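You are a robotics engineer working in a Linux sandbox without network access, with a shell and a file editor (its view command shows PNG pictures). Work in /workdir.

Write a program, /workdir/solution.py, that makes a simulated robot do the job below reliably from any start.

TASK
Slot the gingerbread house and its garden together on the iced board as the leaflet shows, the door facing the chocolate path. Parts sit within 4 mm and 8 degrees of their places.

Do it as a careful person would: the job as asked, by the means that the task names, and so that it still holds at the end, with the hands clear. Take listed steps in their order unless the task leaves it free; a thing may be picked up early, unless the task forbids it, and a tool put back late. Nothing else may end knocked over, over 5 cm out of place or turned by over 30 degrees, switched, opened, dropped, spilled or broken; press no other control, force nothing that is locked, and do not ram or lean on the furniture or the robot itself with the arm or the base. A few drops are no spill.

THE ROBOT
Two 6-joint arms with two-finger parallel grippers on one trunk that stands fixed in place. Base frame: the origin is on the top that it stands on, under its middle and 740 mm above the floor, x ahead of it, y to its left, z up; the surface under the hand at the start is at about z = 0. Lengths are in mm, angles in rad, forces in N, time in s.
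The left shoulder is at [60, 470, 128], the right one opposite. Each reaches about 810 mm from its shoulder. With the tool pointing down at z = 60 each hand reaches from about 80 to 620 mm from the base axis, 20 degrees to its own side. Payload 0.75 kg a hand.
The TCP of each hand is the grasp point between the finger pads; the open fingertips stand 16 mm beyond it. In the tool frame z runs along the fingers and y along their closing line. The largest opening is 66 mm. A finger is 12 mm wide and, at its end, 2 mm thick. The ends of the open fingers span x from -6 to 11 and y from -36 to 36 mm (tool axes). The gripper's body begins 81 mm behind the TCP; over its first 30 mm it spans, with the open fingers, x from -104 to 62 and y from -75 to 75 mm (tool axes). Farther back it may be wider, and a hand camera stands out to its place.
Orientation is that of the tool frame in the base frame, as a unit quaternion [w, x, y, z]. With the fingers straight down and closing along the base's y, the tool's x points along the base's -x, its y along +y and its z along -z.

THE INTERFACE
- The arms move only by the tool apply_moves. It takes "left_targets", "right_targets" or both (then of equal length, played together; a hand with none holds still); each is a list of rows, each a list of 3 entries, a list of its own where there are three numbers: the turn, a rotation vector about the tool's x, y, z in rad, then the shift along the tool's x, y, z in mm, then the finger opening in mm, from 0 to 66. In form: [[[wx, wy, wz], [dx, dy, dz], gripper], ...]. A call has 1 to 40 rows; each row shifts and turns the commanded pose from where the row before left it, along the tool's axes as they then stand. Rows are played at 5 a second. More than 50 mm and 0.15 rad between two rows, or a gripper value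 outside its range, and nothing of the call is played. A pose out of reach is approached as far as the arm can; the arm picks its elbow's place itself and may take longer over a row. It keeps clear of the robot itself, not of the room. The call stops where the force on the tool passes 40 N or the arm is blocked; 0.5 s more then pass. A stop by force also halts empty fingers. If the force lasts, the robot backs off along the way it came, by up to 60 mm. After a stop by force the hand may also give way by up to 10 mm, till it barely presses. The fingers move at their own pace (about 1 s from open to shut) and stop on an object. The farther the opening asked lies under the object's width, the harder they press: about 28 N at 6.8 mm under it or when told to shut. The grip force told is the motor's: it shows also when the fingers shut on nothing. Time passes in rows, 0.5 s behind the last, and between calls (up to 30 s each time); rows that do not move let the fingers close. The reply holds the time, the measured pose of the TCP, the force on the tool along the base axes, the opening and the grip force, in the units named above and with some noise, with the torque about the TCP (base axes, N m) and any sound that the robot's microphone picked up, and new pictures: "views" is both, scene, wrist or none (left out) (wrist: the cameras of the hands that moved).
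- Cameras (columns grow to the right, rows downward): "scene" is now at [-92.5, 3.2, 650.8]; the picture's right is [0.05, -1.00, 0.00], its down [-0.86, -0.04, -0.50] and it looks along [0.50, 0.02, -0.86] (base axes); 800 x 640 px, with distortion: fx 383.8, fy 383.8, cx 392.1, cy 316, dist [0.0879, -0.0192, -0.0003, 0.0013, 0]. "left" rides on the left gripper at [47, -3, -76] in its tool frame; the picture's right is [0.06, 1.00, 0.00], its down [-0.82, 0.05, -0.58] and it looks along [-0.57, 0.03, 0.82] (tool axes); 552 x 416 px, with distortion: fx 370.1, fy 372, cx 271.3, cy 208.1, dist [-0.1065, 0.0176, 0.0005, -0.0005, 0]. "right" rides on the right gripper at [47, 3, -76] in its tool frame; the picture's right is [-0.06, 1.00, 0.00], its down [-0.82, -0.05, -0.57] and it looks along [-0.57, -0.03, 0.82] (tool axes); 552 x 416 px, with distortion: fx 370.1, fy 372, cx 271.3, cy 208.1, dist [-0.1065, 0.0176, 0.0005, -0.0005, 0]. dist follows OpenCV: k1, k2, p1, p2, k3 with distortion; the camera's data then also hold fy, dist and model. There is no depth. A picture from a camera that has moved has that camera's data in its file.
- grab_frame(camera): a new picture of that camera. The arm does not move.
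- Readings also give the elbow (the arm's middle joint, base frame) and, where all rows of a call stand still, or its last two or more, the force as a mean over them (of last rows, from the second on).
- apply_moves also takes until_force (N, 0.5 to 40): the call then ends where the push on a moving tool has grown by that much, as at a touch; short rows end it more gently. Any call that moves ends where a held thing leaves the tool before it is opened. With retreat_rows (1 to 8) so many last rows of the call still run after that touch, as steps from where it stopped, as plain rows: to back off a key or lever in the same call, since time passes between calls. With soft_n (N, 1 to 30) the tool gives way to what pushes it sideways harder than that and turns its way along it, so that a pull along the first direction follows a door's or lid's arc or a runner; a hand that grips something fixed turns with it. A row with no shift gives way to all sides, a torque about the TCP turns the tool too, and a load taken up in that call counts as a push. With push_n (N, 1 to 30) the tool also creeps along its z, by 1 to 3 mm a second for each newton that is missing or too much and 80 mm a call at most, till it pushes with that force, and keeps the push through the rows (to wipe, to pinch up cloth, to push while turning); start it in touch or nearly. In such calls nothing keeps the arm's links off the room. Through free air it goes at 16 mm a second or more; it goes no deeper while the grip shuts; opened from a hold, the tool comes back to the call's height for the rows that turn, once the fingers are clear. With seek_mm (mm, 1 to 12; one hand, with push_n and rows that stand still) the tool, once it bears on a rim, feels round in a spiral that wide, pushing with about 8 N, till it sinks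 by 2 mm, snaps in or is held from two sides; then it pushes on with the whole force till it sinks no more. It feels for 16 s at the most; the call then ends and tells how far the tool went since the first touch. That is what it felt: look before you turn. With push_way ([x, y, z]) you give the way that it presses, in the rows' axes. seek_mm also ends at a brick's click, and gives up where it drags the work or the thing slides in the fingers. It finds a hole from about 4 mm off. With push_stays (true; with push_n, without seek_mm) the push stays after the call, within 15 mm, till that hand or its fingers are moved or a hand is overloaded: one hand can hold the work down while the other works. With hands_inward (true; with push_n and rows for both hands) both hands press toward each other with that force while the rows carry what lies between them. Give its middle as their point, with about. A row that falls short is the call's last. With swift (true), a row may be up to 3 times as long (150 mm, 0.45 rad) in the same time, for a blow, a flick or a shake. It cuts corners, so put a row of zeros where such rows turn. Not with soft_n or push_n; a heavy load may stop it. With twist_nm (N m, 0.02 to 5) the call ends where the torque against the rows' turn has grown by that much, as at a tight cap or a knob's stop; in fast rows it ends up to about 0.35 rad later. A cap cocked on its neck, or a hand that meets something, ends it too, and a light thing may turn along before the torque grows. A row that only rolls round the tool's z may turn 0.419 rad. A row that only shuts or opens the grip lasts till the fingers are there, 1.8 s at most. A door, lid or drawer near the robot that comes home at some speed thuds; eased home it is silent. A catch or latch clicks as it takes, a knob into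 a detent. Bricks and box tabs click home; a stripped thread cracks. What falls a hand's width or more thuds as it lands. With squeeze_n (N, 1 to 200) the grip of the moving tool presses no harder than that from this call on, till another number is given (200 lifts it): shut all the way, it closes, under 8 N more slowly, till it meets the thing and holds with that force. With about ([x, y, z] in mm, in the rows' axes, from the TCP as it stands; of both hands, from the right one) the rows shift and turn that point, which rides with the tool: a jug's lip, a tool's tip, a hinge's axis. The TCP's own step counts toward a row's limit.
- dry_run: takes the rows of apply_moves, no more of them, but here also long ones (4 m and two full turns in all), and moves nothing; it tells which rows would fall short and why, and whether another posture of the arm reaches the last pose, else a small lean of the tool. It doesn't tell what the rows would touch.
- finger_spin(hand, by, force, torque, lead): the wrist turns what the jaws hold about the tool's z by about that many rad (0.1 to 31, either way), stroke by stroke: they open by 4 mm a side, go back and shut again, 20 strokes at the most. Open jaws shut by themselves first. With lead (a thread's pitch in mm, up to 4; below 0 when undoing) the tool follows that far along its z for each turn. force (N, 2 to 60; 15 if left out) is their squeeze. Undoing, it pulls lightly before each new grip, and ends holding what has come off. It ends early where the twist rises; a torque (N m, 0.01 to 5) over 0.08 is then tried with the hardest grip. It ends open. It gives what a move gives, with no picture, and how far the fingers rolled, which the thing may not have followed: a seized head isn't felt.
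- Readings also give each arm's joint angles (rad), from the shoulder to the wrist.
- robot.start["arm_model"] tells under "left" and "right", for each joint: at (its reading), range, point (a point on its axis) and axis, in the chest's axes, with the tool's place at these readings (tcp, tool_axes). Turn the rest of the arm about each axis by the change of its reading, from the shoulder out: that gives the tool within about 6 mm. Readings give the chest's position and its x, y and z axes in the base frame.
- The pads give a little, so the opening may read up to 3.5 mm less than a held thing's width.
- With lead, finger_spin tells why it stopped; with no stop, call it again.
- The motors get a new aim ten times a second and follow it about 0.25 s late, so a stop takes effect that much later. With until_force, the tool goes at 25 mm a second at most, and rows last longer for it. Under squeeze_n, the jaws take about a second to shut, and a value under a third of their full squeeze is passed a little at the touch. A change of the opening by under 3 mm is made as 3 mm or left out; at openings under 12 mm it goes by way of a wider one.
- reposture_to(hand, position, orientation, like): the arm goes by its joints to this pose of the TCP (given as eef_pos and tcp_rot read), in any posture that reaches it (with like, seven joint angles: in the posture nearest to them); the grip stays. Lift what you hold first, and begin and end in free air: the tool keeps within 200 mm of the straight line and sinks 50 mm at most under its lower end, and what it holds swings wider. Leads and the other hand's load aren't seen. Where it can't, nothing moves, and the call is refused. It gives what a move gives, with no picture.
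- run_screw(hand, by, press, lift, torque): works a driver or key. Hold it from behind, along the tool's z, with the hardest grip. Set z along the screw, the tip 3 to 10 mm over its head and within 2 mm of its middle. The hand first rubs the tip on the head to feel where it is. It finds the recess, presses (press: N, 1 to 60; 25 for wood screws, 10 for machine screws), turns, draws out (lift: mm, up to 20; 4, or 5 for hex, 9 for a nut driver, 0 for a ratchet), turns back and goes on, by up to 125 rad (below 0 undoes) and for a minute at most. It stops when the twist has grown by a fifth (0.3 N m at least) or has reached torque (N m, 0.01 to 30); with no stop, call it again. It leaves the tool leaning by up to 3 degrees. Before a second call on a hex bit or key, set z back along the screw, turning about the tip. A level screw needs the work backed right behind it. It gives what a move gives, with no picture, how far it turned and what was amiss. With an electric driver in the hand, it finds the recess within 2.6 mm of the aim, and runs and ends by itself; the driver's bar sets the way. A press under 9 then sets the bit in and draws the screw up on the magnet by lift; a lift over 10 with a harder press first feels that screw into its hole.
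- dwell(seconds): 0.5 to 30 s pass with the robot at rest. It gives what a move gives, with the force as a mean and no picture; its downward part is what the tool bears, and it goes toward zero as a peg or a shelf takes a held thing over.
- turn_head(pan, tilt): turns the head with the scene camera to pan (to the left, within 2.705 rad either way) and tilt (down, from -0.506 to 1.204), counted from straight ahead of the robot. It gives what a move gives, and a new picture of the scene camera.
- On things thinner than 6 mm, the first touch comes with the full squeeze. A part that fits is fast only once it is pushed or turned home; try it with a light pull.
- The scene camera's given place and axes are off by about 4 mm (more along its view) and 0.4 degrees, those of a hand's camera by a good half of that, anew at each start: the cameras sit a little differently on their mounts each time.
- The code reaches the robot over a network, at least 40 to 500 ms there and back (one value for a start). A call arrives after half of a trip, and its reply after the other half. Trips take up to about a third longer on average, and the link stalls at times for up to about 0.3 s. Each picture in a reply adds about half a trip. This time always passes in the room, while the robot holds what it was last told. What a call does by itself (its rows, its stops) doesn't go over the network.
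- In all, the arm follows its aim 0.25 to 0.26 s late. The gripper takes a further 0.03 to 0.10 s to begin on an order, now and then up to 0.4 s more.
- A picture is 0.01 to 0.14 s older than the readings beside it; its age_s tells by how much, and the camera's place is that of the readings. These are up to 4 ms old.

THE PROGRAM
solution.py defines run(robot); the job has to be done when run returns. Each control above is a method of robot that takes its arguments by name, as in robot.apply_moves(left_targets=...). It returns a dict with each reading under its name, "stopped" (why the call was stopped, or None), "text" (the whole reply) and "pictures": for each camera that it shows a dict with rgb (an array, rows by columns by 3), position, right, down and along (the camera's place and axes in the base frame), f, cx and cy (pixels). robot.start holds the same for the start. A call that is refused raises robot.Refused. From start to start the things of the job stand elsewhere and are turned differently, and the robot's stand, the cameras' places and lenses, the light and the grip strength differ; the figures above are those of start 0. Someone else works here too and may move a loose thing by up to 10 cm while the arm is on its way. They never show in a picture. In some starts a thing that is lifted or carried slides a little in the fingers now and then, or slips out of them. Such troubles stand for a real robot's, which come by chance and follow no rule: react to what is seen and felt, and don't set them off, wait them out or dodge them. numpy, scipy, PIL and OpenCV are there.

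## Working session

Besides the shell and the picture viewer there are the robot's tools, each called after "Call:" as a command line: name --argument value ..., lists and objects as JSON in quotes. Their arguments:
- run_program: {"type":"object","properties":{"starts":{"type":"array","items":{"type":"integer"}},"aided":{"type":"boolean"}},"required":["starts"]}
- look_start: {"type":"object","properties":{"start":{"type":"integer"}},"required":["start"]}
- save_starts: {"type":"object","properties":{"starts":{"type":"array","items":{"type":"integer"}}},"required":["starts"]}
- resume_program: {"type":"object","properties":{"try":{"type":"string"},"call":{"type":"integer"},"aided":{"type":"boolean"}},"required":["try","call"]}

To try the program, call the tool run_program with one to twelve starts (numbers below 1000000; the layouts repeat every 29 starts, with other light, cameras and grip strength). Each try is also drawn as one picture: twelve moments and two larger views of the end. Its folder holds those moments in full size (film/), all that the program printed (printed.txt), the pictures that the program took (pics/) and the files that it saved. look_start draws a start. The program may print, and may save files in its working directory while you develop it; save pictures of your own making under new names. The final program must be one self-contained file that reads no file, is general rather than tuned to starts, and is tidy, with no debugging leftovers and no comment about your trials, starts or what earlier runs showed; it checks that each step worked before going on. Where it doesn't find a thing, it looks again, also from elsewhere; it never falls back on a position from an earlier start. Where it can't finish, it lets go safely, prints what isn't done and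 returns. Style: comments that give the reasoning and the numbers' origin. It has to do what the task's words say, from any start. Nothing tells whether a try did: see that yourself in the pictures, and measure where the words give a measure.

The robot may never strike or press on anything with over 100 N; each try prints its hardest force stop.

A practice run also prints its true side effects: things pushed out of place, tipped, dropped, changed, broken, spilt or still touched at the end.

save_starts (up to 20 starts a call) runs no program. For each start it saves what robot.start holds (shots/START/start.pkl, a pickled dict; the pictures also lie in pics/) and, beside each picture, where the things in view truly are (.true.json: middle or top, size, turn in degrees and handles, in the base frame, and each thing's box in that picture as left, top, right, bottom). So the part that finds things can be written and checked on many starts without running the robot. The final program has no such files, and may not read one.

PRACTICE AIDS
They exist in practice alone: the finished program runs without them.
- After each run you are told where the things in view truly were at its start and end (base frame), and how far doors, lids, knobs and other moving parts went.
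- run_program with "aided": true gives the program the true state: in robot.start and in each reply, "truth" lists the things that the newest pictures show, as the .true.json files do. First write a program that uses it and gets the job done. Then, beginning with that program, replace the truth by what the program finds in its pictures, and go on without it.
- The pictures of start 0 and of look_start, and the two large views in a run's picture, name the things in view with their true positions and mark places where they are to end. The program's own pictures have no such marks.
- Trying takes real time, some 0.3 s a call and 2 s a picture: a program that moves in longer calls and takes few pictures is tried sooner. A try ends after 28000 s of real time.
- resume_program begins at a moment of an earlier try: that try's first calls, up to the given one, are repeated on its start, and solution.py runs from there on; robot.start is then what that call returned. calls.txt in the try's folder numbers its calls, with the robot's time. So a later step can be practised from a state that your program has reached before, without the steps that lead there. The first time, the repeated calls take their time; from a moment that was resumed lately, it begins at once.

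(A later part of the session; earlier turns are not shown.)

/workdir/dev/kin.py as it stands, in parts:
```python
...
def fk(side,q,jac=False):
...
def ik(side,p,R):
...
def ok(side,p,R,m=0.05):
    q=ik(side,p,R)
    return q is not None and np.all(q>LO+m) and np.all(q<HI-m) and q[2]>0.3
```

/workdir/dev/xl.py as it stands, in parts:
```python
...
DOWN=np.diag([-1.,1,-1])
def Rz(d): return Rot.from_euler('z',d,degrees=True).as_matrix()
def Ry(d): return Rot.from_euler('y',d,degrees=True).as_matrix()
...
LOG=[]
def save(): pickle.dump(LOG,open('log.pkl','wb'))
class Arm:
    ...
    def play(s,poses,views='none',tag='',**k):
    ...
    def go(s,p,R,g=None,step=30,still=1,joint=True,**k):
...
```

View /workdir/tmp/m.png

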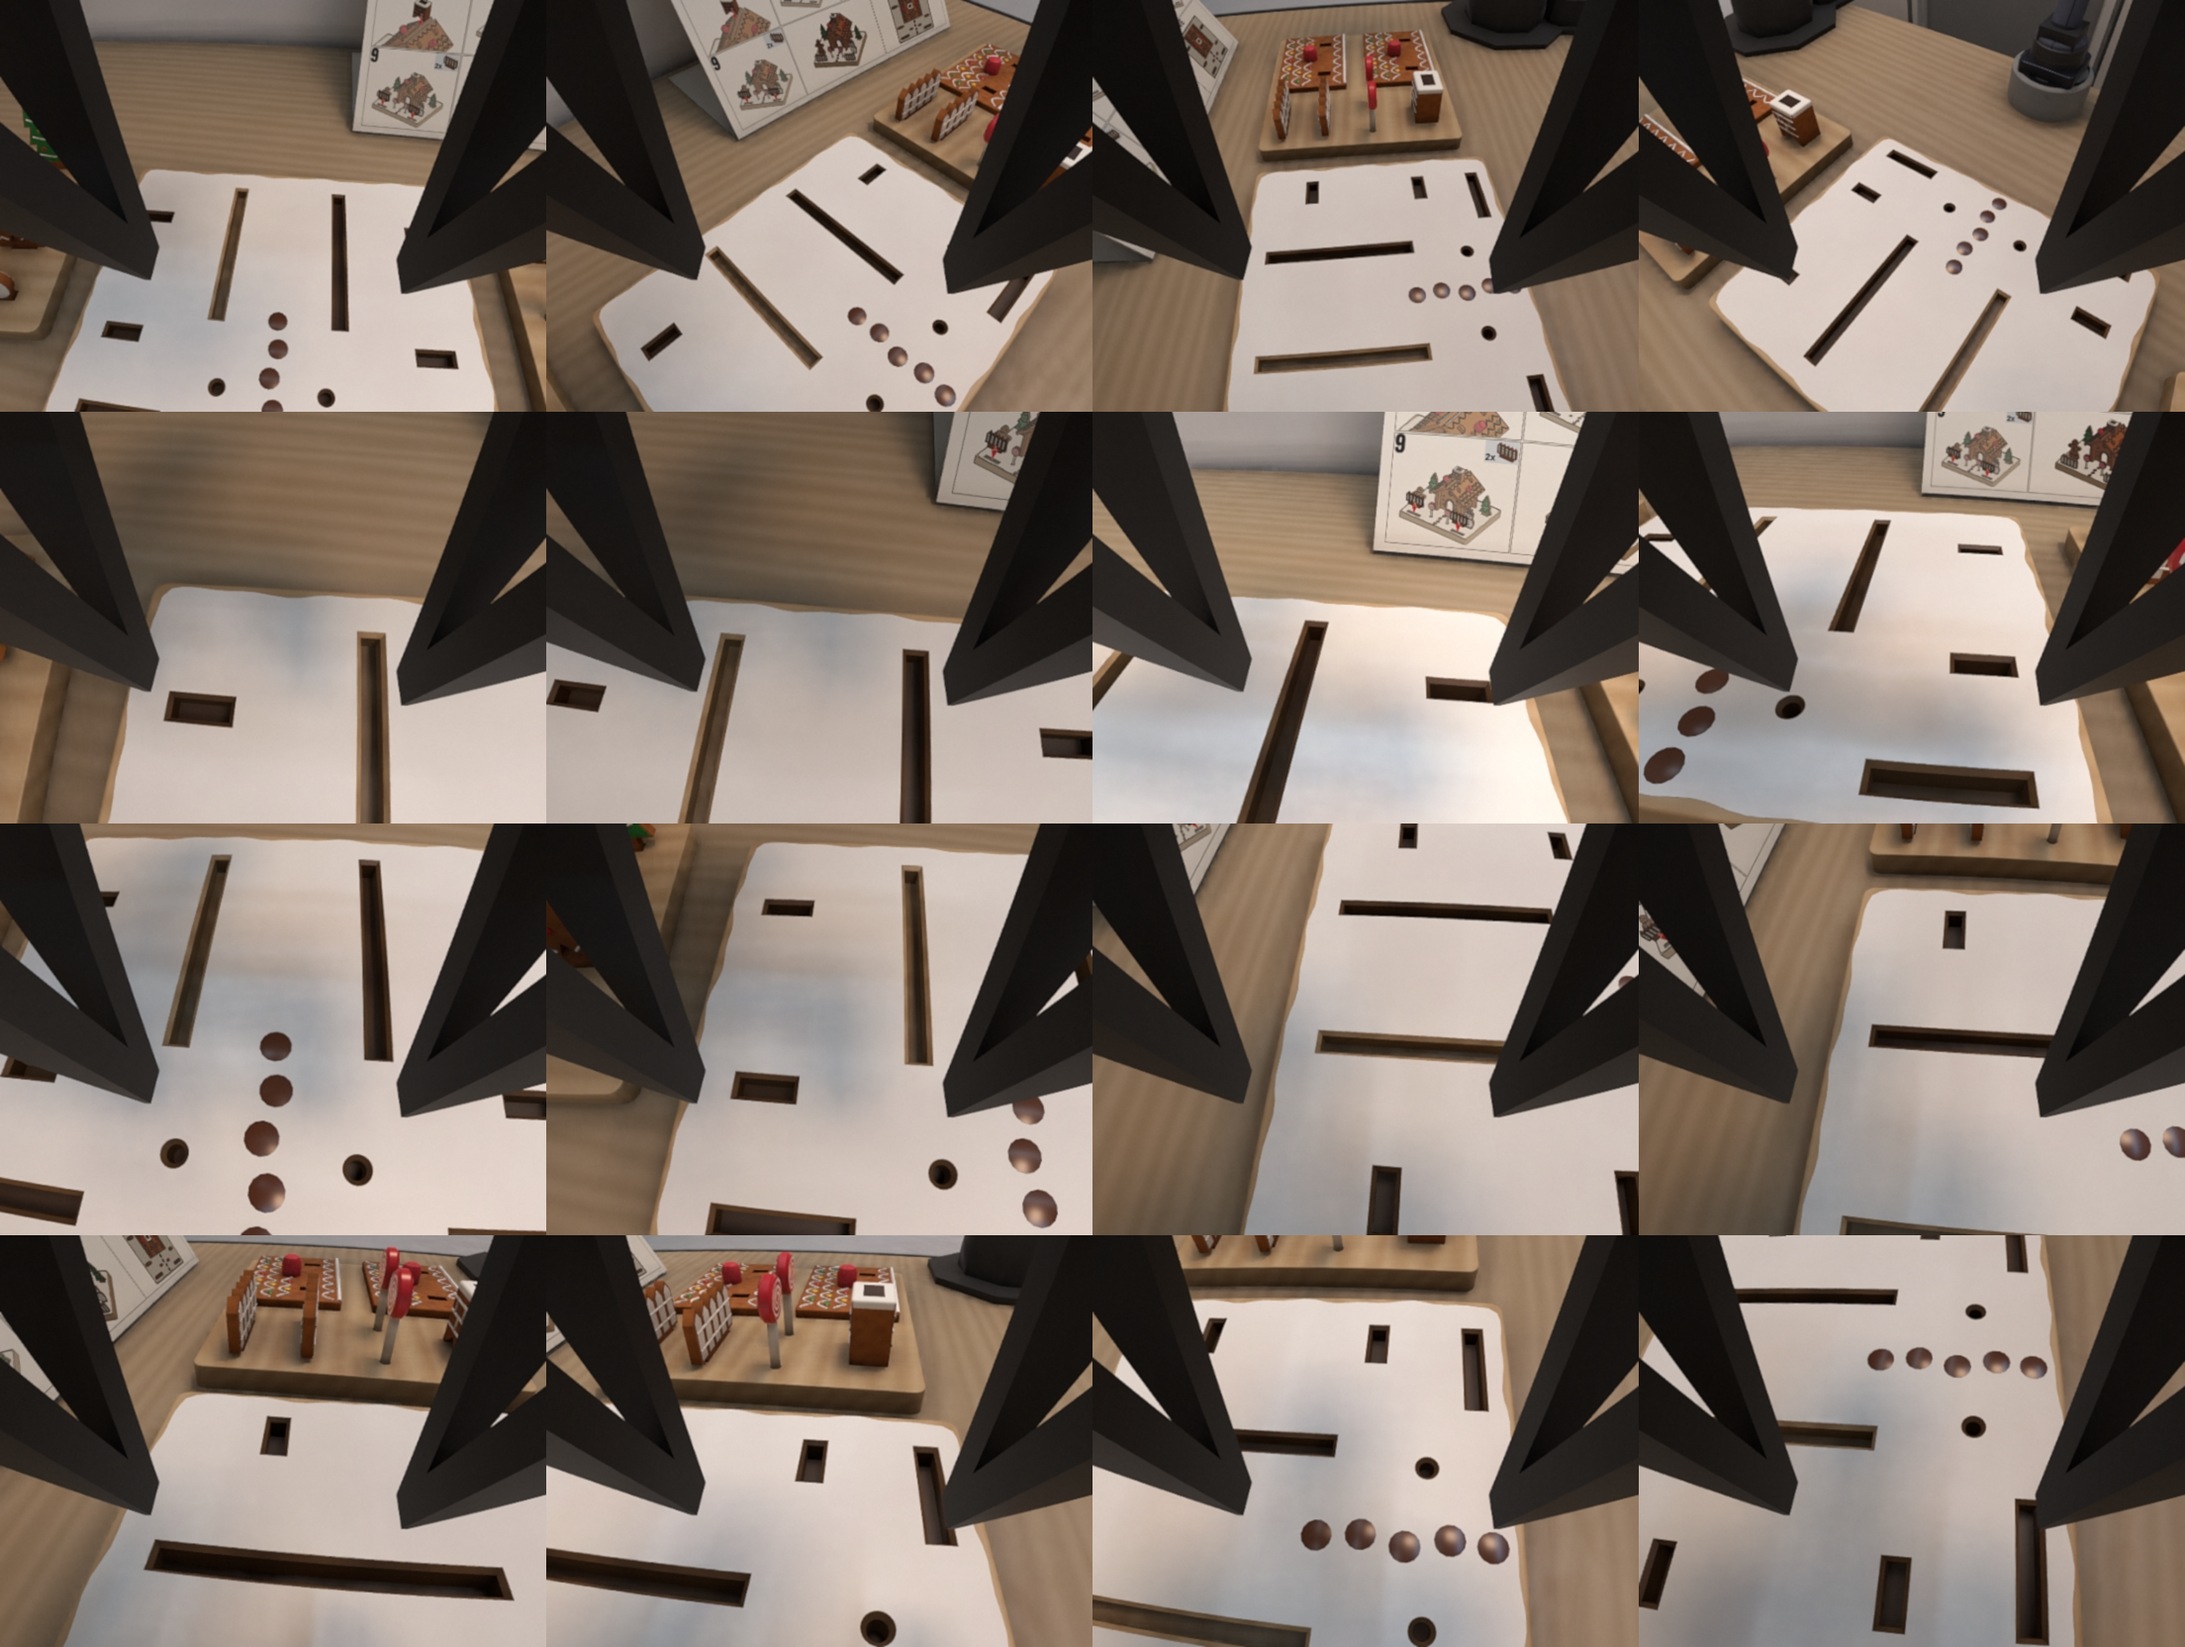

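View /workdir/tmp/m2.png

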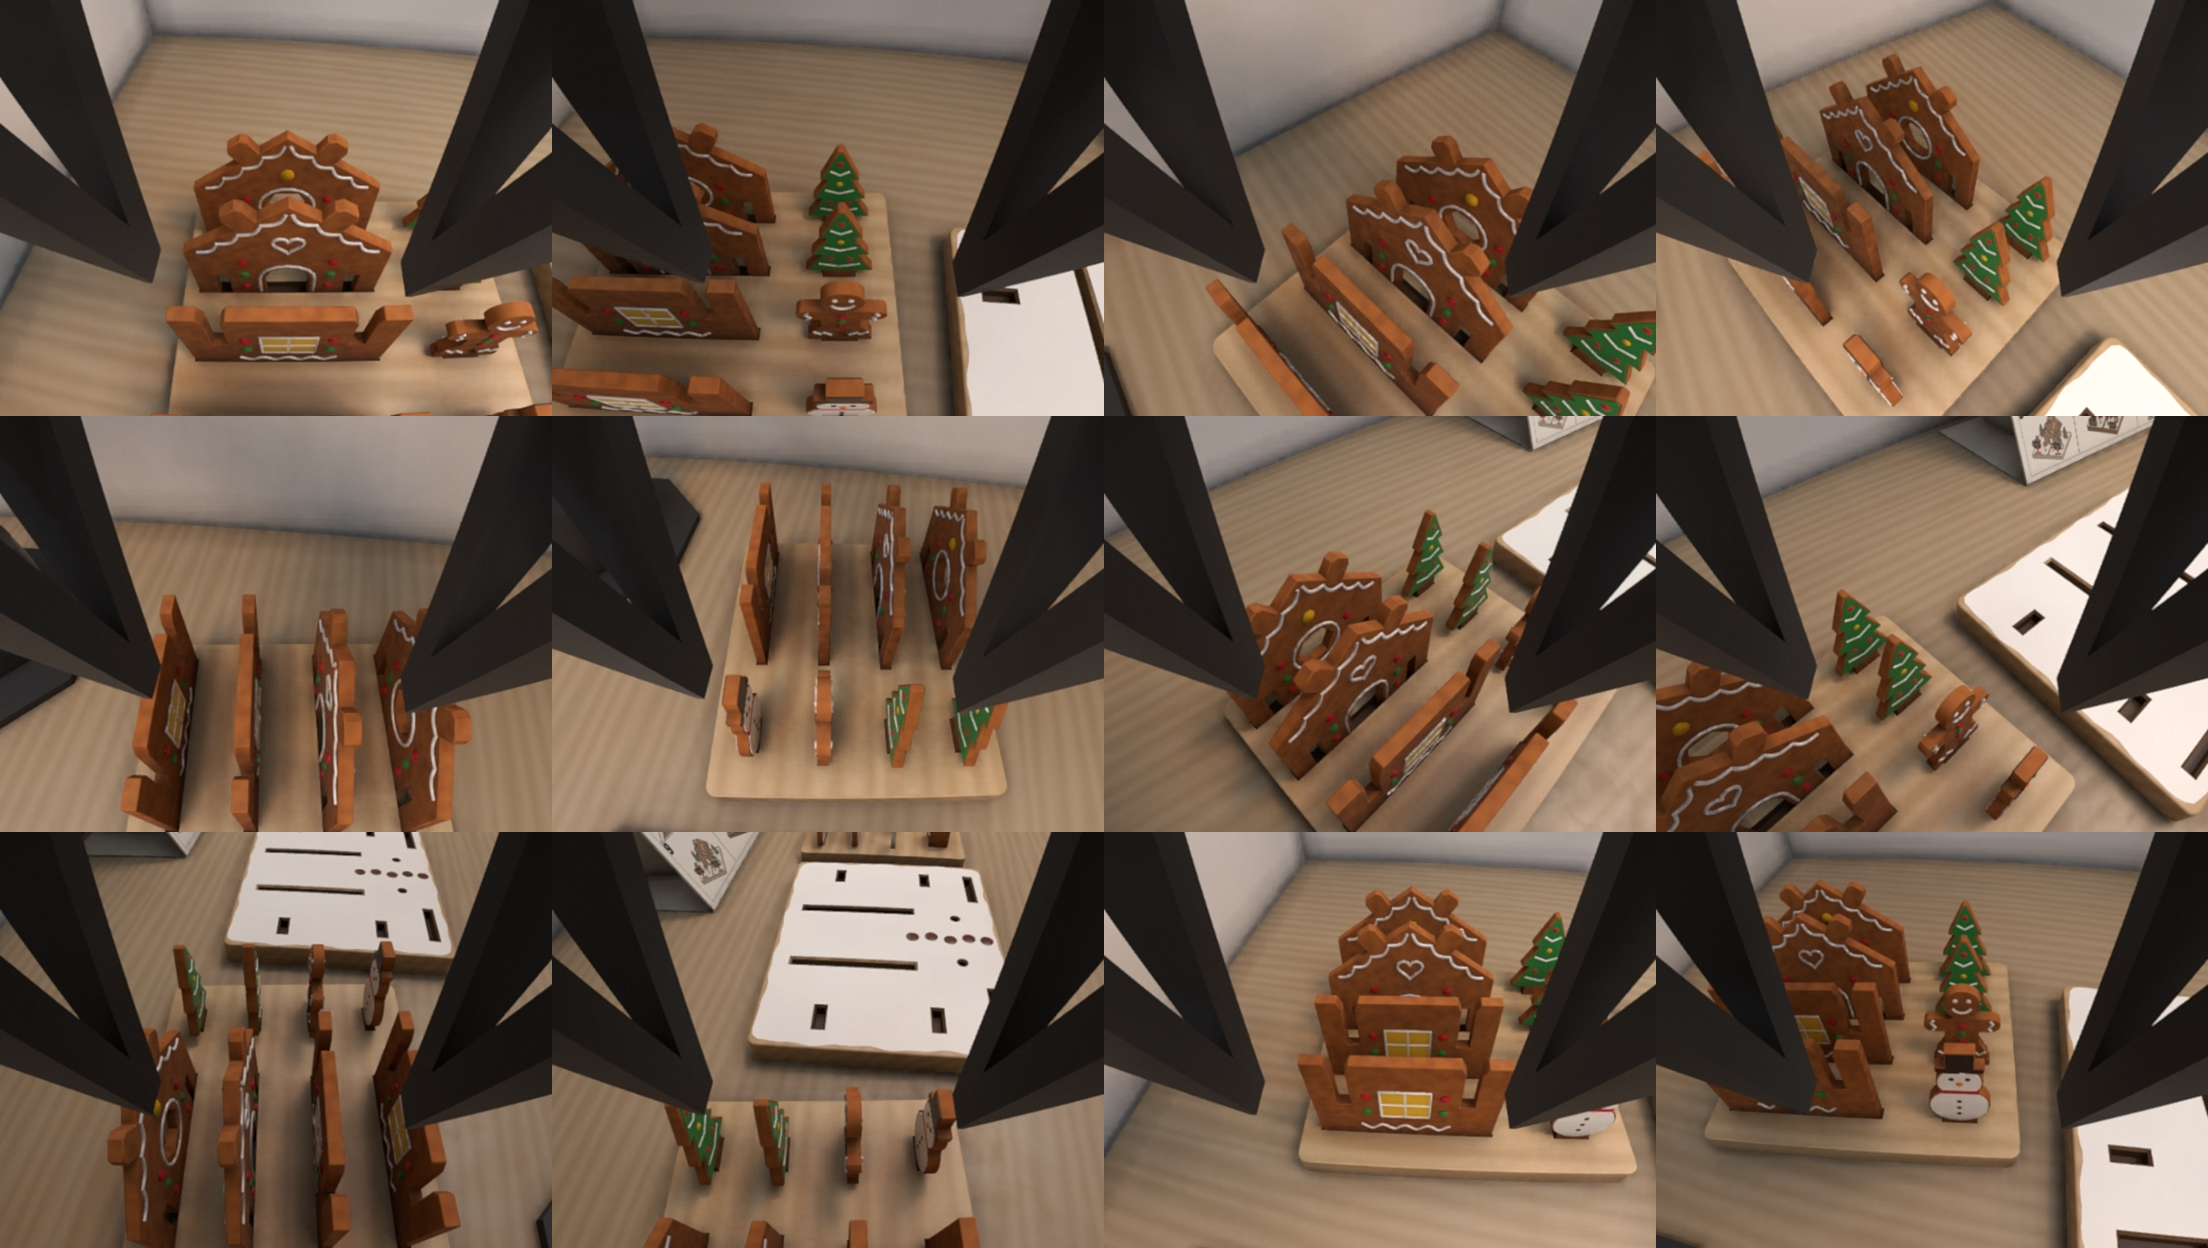

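```bash
cd /workdir; cat > dev/cam.py <<'E'
import numpy as np,cv2
from scipy.spatial.transform import Rotation as Rot
def T_(R=np.eye(3),p=(0,0,0)):
    T=np.eye(4);T[:3,:3]=R;T[:3,3]=p;return T
def inv(T): return T_(T[:3,:3].T,-T[:3,:3].T@T[:3,3])
def ap(T,P): return P@T[:3,:3].T+T[:3,3]
def ex(v): return T_(Rot.from_rotvec(v[3:]).as_matrix(),v[:3])
def lg(T): return np.r_[T[:3,3],Rot.from_matrix(T[:3,:3]).as_rotvec()]
def camT(p):
    R=np.array([p['right'],p['down'],p['along']]).T
    u,_,vt=np.linalg.svd(R);return T_(u@vt,p['position'])
def proj(p,Pc):
    x=Pc[...,0]/Pc[...,2];y=Pc[...,1]/Pc[...,2];k1,k2,p1,p2,k3=p['dist'];r=x*x+y*y
    d=1+r*(k1+r*(k2+r*k3))
    return np.stack([p['f']*(x*d+2*p1*x*y+p2*(r+2*x*x))+p['cx'],p['fy']*(y*d+p1*(r+2*y*y)+2*p2*x*y)+p['cy']],-1)
def ray(p,uv):
    K=np.array([[p['f'],0,p['cx']],[0,p['fy'],p['cy']],[0,0,1]])
    xy=cv2.undistortPointsIter(np.array(uv,float).reshape(-1,1,2),K,np.array(p['dist']),None,None,(3,50,1e-9)).reshape(-1,2)
    return np.c_[xy,np.ones(len(xy))]
def rectify(p,Tc,Tplane,x0,x1,y0,y1,s=4):
    "picture of plane z=0 of Tplane, x to the right, y up"
    X,Y=np.meshgrid(np.arange(x0,x1,1/s),np.arange(y1,y0,-1/s))
    Pc=ap(inv(Tc)@Tplane,np.stack([X,Y,0*X],-1));uv=proj(p,Pc).astype(np.float32)
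    uv[(Pc[...,2]<5)|(np.hypot(Pc[...,0],Pc[...,1])>1.5*Pc[...,2])]=-10
    return cv2.remap(p['rgb'],uv[...,0],uv[...,1],cv2.INTER_CUBIC)
E
cat > tmp/a.py <<'E'
import sys;sys.path.insert(0,'dev')
from xl import *
from cam import *
L=pickle.load(open('runs/006_start21/log.pkl','rb'))
B=T_(Rz(-89),[314,43,26])
ims=[]
for i in (1,2,3,4):
    p=L[i]['o']['pictures']['left']
    ims.append(rectify(p,camT(p),B,-180,180,-150,150,2.5))
cv2.imwrite('tmp/m.png',np.vstack([np.hstack(ims[:2]),np.hstack(ims[2:])])[...,::-1])
E
python3 tmp/a.py
```

```text
(no output)
```

View /workdir/tmp/m.png

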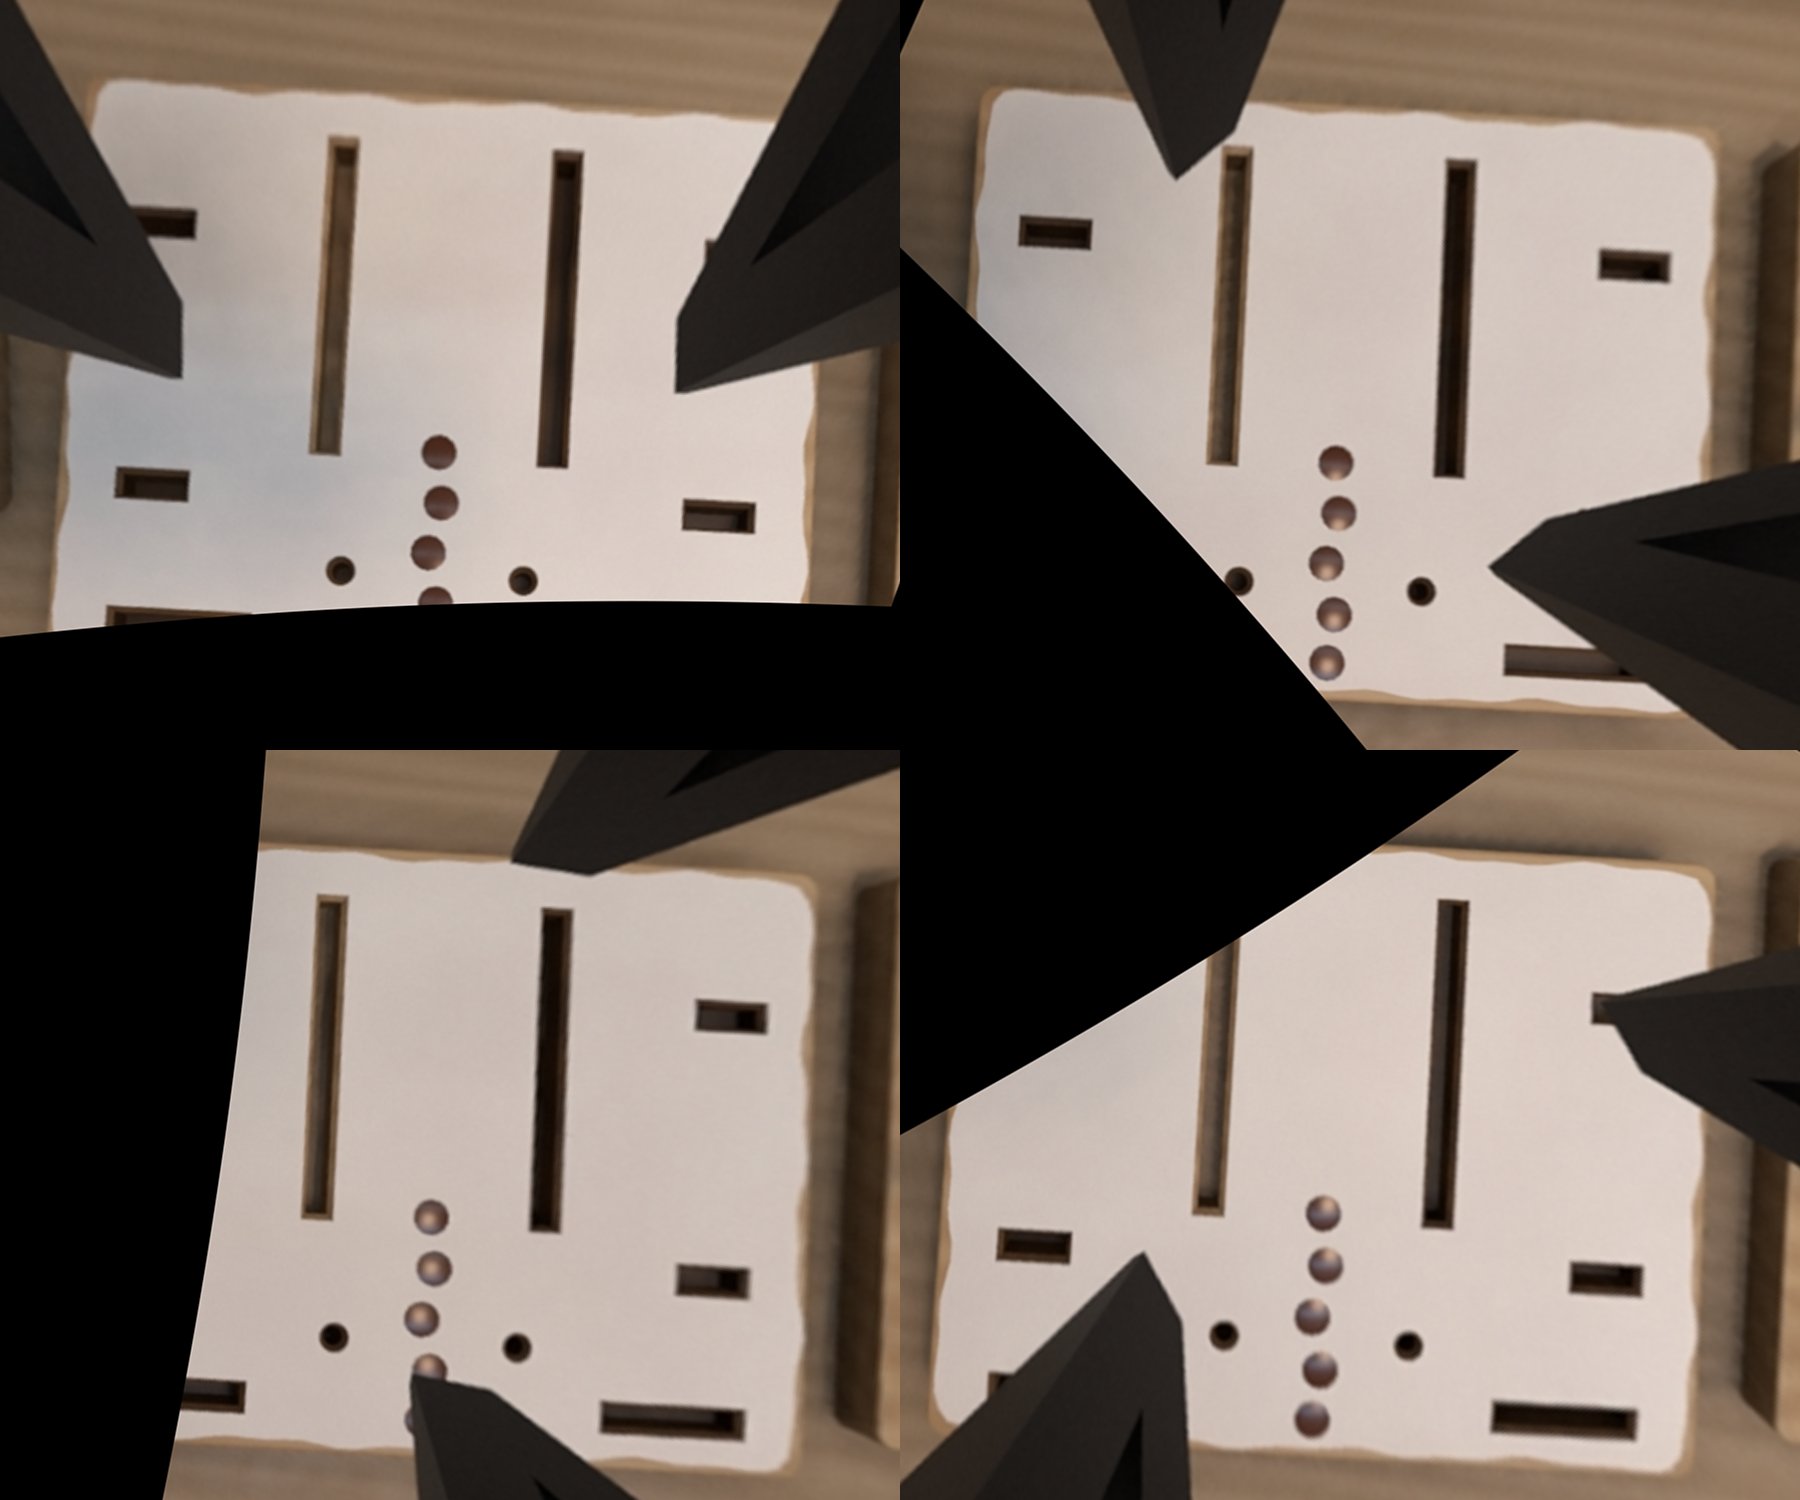

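```bash
cd /workdir; cat > dev/ba0.py <<'E'
import sys;sys.path.insert(0,'/workdir/dev')
from xl import *
from cam import *
from scipy.optimize import least_squares
from scipy.ndimage import map_coordinates
def rect(cx,cy,w,h,n1,n2,z=26):
    P=[];N=[]
    for t in np.linspace(-1,1,n1+2)[1:-1]:
        for s in(-1,1): P.append([cx+t*w/2,cy+s*h/2,z]);N.append([0,s,0])
    for t in np.linspace(-1,1,n2+2)[1:-1]:
        for s in(-1,1): P.append([cx+s*w/2,cy+t*h/2,z]);N.append([s,0,0])
    return P,N
def circ(cx,cy,r,n,z=26):
    a=np.arange(n)*2*np.pi/n
    return [[cx+r*np.cos(t),cy+r*np.sin(t),z] for t in a],[[np.cos(t),np.sin(t),0] for t in a]
m0=np.array([45,34,12.5,128, 115,58,29,12.5, 113,-46,29,12.5, 102,-101,57,12.5, 36,-76,5.5, 7,26.5, 1.5,-26,3,-46,-1,-66,3,-86,1,-106.])
def model(m):
    P=[];N=[]
    def add(a): P.extend(a[0]);N.extend(a[1])
    for s in(-1,1):
        add(rect(s*m[0],m[1],m[2],m[3],3,16));add(rect(s*m[4],m[5],m[6],m[7],5,3));add(rect(s*m[8],m[9],m[10],m[11],5,3));add(rect(s*m[12],m[13],m[14],m[15],9,3));add(circ(s*m[16],m[17],m[18],12))
    for i in range(5): add(circ(m[21+2*i],m[22+2*i],m[19],12,m[20]))
    return np.array(P,float),np.array(N,float)
def search(g,uv,n,r,fing):
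    t=np.arange(-r-2,r+2.01,0.5);tg=n[:,::-1]*[1,-1]
    prof=0
    for k in(-1,0,1):
        S=uv[:,None]+t[None,:,None]*n[:,None]+k*tg[:,None]
        prof=prof+map_coordinates(g,[S[...,1],S[...,0]],order=1,mode='nearest')/3
    d=prof[:,4:]-prof[:,:-4];t=t[2:-2]
    i=np.clip((d*np.exp(-0.5*(t/r)**2)).argmax(1),1,len(t)-2);a=np.arange(len(d))
    for _ in range(2): i=np.clip(i+np.sign(d[a,i+1]-d[a,i-1]).astype(int)*(np.maximum(d[a,i+1],d[a,i-1])>d[a,i]),1,len(t)-2)
    y0,y1,y2=d[a,i-1],d[a,i],d[a,i+1]
    off=t[i]+0.5*np.clip(0.5*(y0-y2)/np.minimum(y0-2*y1+y2,-1e-6),-1,1)
    good=(y1>25)&(uv[:,0]>4)&(uv[:,0]<g.shape[1]-5)&(uv[:,1]>4)&(uv[:,1]<g.shape[0]-5)
    good&=map_coordinates(fing,[uv[:,1],uv[:,0]],order=0,mode='nearest')==0
    return uv+off[:,None]*n,good
def fingmask(pics):
    mx=np.max([p['rgb'].max(2) for p in pics],0)
    return cv2.dilate((mx<85).astype(np.uint8),np.ones((13,13),np.uint8))
def assoc(p,T,P,N,r,fing):
    Pc=ap(T,P);uv=proj(p,Pc);tg=np.cross(N,[0,0,1.]);e=proj(p,ap(T,P+0.1*tg))-uv;o=proj(p,ap(T,P+0.1*N))-uv
    n=e[:,::-1]*[1,-1];n/=np.linalg.norm(n,axis=1)[:,None];n*=np.sign((n*o).sum(1))[:,None]
    tgt,good=search(p['rgb'][...,2].astype(np.float32),uv,n,r,fing)
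    good&=(Pc[:,2]>20)&(np.hypot(Pc[:,0],Pc[:,1])<1.3*Pc[:,2])
    return tgt,n,good
def fitcam(p,T,P,N,fing,rs=(20,12,6,3,2)):
    for r in rs:
        tgt,n,g=assoc(p,T,P,N,r,fing)
        f=lambda v:np.r_[((proj(p,ap(ex(v)@T,P[g]))-tgt[g])*n[g]).sum(1),v[:3]/10*(r>3),v[3:]/0.03*(r>3)]
        s=least_squares(f,np.zeros(6),loss='cauchy',f_scale=r/5,x_scale=[1,1,1,.01,.01,.01]);T=ex(s.x)@T
    return T,g.sum(),np.median(np.abs(s.fun))
if __name__=='__main__':
    L=pickle.load(open('runs/006_start21/log.pkl','rb'))
    B=T_(Rz(-89),[314,43,0])
    pics=[l['o']['pictures']['left'] for l in L if l['tag']=='board']
    fing=fingmask([l['o']['pictures']['left'] for l in L if l['tag'] in('board','rack')])
    P,N=model(m0)
    Ts=[]
    for p in pics:
        c=camT(p);c=T_(np.eye(3),c[:3,3])@T_(Rz(3))@T_(c[:3,:3])
        T,n,e=fitcam(p,inv(c)@B,P,N,fing);Ts.append(T);print(n,round(e,2),(lg(B@inv(T)@inv(camT(p)))[3:]*57.3).round(2),((B@inv(T))[:3,3]-p['position']).round(1))
    m=m0.copy()
    for it in range(4):
        P,N=model(m);A=[assoc(p,T,P,N,3,fing) for p,T in zip(pics,Ts)]
        def f(x):
            mm=m+x[:len(m)];P,N=model(mm);r=[[(mm[0]-45)*100]]
            for i,(p,T,(tgt,n,g)) in enumerate(zip(pics,Ts,A)):
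                r.append(((proj(p,ap(ex(x[len(m)+6*i:][:6]*[1,1,1,.01,.01,.01])@T,P[g]))-tgt[g])*n[g]).sum(1))
            return np.concatenate(r+[x*0.01])
        s=least_squares(f,np.zeros(len(m)+6*len(pics)),loss='cauchy',f_scale=0.4,max_nfev=15)
        m=m+s.x[:len(m)];Ts=[ex(s.x[len(m)+6*i:][:6]*[1,1,1,.01,.01,.01])@T for i,T in enumerate(Ts)]
        print(m.round(2),np.median(np.abs(s.fun)))
    for p,T in zip(pics,Ts): print((lg(B@inv(T)@inv(camT(p)))[3:]*57.3).round(2),((B@inv(T))[:3,3]-p['position']).round(1))
    pickle.dump((m,Ts),open('tmp/board_ba.pkl','wb'))
    ims=[rectify(pics[i],inv(Ts[i]),T_(p=(0,0,26)),-160,160,-130,130,3) for i in (0,1,2,3)]
    cv2.imwrite('tmp/m.png',np.vstack([np.hstack(ims[:2]),np.hstack(ims[2:])])[...,::-1])
E
time python3 dev/ba0.py
```

```text
190 0.28 [-0.39 -1.01  3.2 ] [ 1.  -8.1 -4. ]
201 0.36 [-0.6   0.18  3.  ] [ 5.4 -6.8 -3. ]
204 0.28 [-0.16 -1.13  3.19] [-2.7 -6.2 -3.8]
212 0.27 [-0.36 -1.21  3.56] [-3.5 -2.1 -3. ]
37 0.08 [ 2.1  -4.24  3.47] [ -7.6 -10.6  -9.6]
72 0.2 [ 0.03 -2.17  3.15] [-3.6 -5.  -6.6]
47 0.08 [-0.22 -1.99  2.61] [ 0.4 -7.7 -8.1]
137 0.24 [-1.15 -1.62  2.59] [-0.3 -7.  -7.1]
175 0.43 [ 0.6  -0.94  3.49] [ 1.7 -8.4 -5.5]
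123 0.37 [-0.24 -1.16  3.21] [ 0.7 -5.  -6. ]
104 0.18 [-0.42 -2.48  2.98] [-6.4 -4.7 -5.7]
68 0.25 [ 0.25 -4.05  3.69] [-11.7  -7.2  -4.9]
54 0.12 [-0.38 -0.98  3.02] [-5.3 -6.6 -6. ]
63 0.2 [-1.44 -0.96  3.12] [-5.6 -5.1 -6.4]
162 0.62 [-0.25 -0.67  2.87] [-0.8 -6.7 -3.8]
188 0.48 [-0.68 -1.67  2.78] [-3.5 -5.2 -5. ]
[  45.     34.74   12.58  128.85  115.87   59.61   28.73   12.47  111.92  -45.25   28.85   12.49   97.95 -100.19   57.14   12.59   35.98  -75.16    5.66    6.9    26.1     0.01  -26.19    1.99
  -46.15   -1.98  -66.16    2.01  -86.16    0.01 -105.16] 0.12541819148961464
[  45.     34.55   12.6   128.95  115.98   59.52   28.86   12.49  111.92  -45.47   28.86   12.5    97.96 -100.41   56.87   12.58   35.97  -75.42    5.7     6.93   26.07    0.    -26.44    2.
  -46.45   -1.99  -66.44    1.99  -86.44   -0.   -105.41] 0.1070746153401335
[  45.     34.58   12.6   128.97  115.98   59.56   28.87   12.49  111.93  -45.45   28.87   12.49   97.96 -100.39   56.88   12.6    35.98  -75.4     5.7     6.93   26.07    0.    -26.42    2.
  -46.42   -1.99  -66.42    1.98  -86.42    0.   -105.39] 0.10238448308050514
[  45.     34.56   12.6   128.97  115.99   59.55   28.87   12.49  111.93  -45.46   28.87   12.5    97.96 -100.41   56.88   12.6    35.98  -75.42    5.7     6.93   26.07    0.    -26.44    2.
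  -46.44   -1.99  -66.44    1.98  -86.43   -0.   -105.41] 0.10172430962238105
[-0.41 -1.63  3.14] [-1.  -7.9 -5.8]
[-0.32 -1.68  3.13] [-3.1 -8.2 -5. ]
[-0.2  -1.66  3.27] [-5.1 -5.9 -3.4]
[-0.27 -1.56  3.44] [-5.2 -2.8 -2.7]
[ 1.23 -1.71  2.99] [-0.2 -7.4 -6. ]
[ 0.63 -1.5   3.25] [-0.1 -6.8 -6.4]
[-1.09 -1.76  2.68] [-0.2 -6.6 -5.2]
[-1.15 -1.46  2.61] [-0.  -7.3 -5.9]
[ 0.41 -1.61  3.03] [-0.4 -6.9 -6.7]
[ 0.71 -1.56  2.96] [-0.2 -7.  -6.2]
[-0.08 -2.3   2.81] [-4.4 -5.3 -4.4]
[-0.21 -2.38  3.02] [-4.9 -5.3 -4.7]
[-0.15 -1.11  3.11] [-4.5 -6.  -3.8]
[-0.39 -1.08  2.95] [-4.9 -6.4 -4.2]
[-0.54 -2.21  2.82] [-5.2 -5.8 -5.8]
[-0.33 -2.3   2.67] [-4.7 -6.  -5. ]
real	0m7.271s
user	0m11.202s
sys	0m0.152s
```

```bash
cd /workdir; cat > solution.py <<'E'
import sys; sys.path.insert(0,'/workdir/dev')
from xl import *
def run(robot):
    rng=np.random.default_rng(1)
    b=[t for t in robot.start['truth']['things'] if t['name'].startswith('iced')][0] if isinstance(robot.start['truth'],dict) else [t for t in robot.start['truth'] if t['name'].startswith('iced')][0]
    LOG.append(dict(tag='start',o=robot.start,side=None))
    A={'left':Arm(robot,'left'),'right':Arm(robot,'right')}
    home={'left':[300,380,260],'right':[300,-400,260]}
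    for s in A: A[s].go(home[s],DOWN)
    for s,sg in (('left',1),('right',-1)):
        a=A[s];a.go([290,sg*130,200],DOWN)
        n=0
        while n<14:
            yaw=rng.uniform(-150,100)*sg;tilt=rng.uniform(0,35)*(rng.random()<0.6);az=rng.uniform(-120,20)*sg
            R=Rz(az)@Ry(-tilt)@Rz(-az)@Rz(yaw)@DOWN
            ray=np.array([-np.sin(0.4),0,np.cos(0.4)]);pt=np.array([47,0,-76])+rng.uniform(190,260)*ray
            p=np.array(b['centre'])+[rng.uniform(-60,20),rng.uniform(-50,50),13]-R@pt
            if not ok(s,p,R,0.1) or p[2]<115 or (R@ray)[2]>-0.7 or p[1]*sg>170 or p[0]>420: continue
            n+=1
            a.go(p,R,views='wrist',tag='rand')
            a.go(p+rng.normal(0,3,3),R,views='wrist',tag='small',joint=False)
            a.go(a.p+[0,0,-15],R,views='wrist',tag='down',joint=False,step=5)
        if s=='left':
            q0=ik(s,np.array([280,110,150.]),Rz(-50)@DOWN)
            a.go(*fk(s,q0),views='wrist',tag='step0')
            for j in range(6):
                for k in [1,2,3,4,5,4,3,2,1,0,-1,-2,-3,0]:
                    q=q0.copy();q[j]+=k*0.012
                    a.play([fk(s,q)]*2,tag=f'step{j}',views='wrist')
            for k in range(4):
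                o=robot.dwell(seconds=2);LOG.append(dict(side=s,p=a.p,R=a.R,o=o,tag='dwell'))
        a.go([290,sg*130,200],DOWN);a.go(home[s],DOWN)
    save()
E
```

```text
(no output)
```

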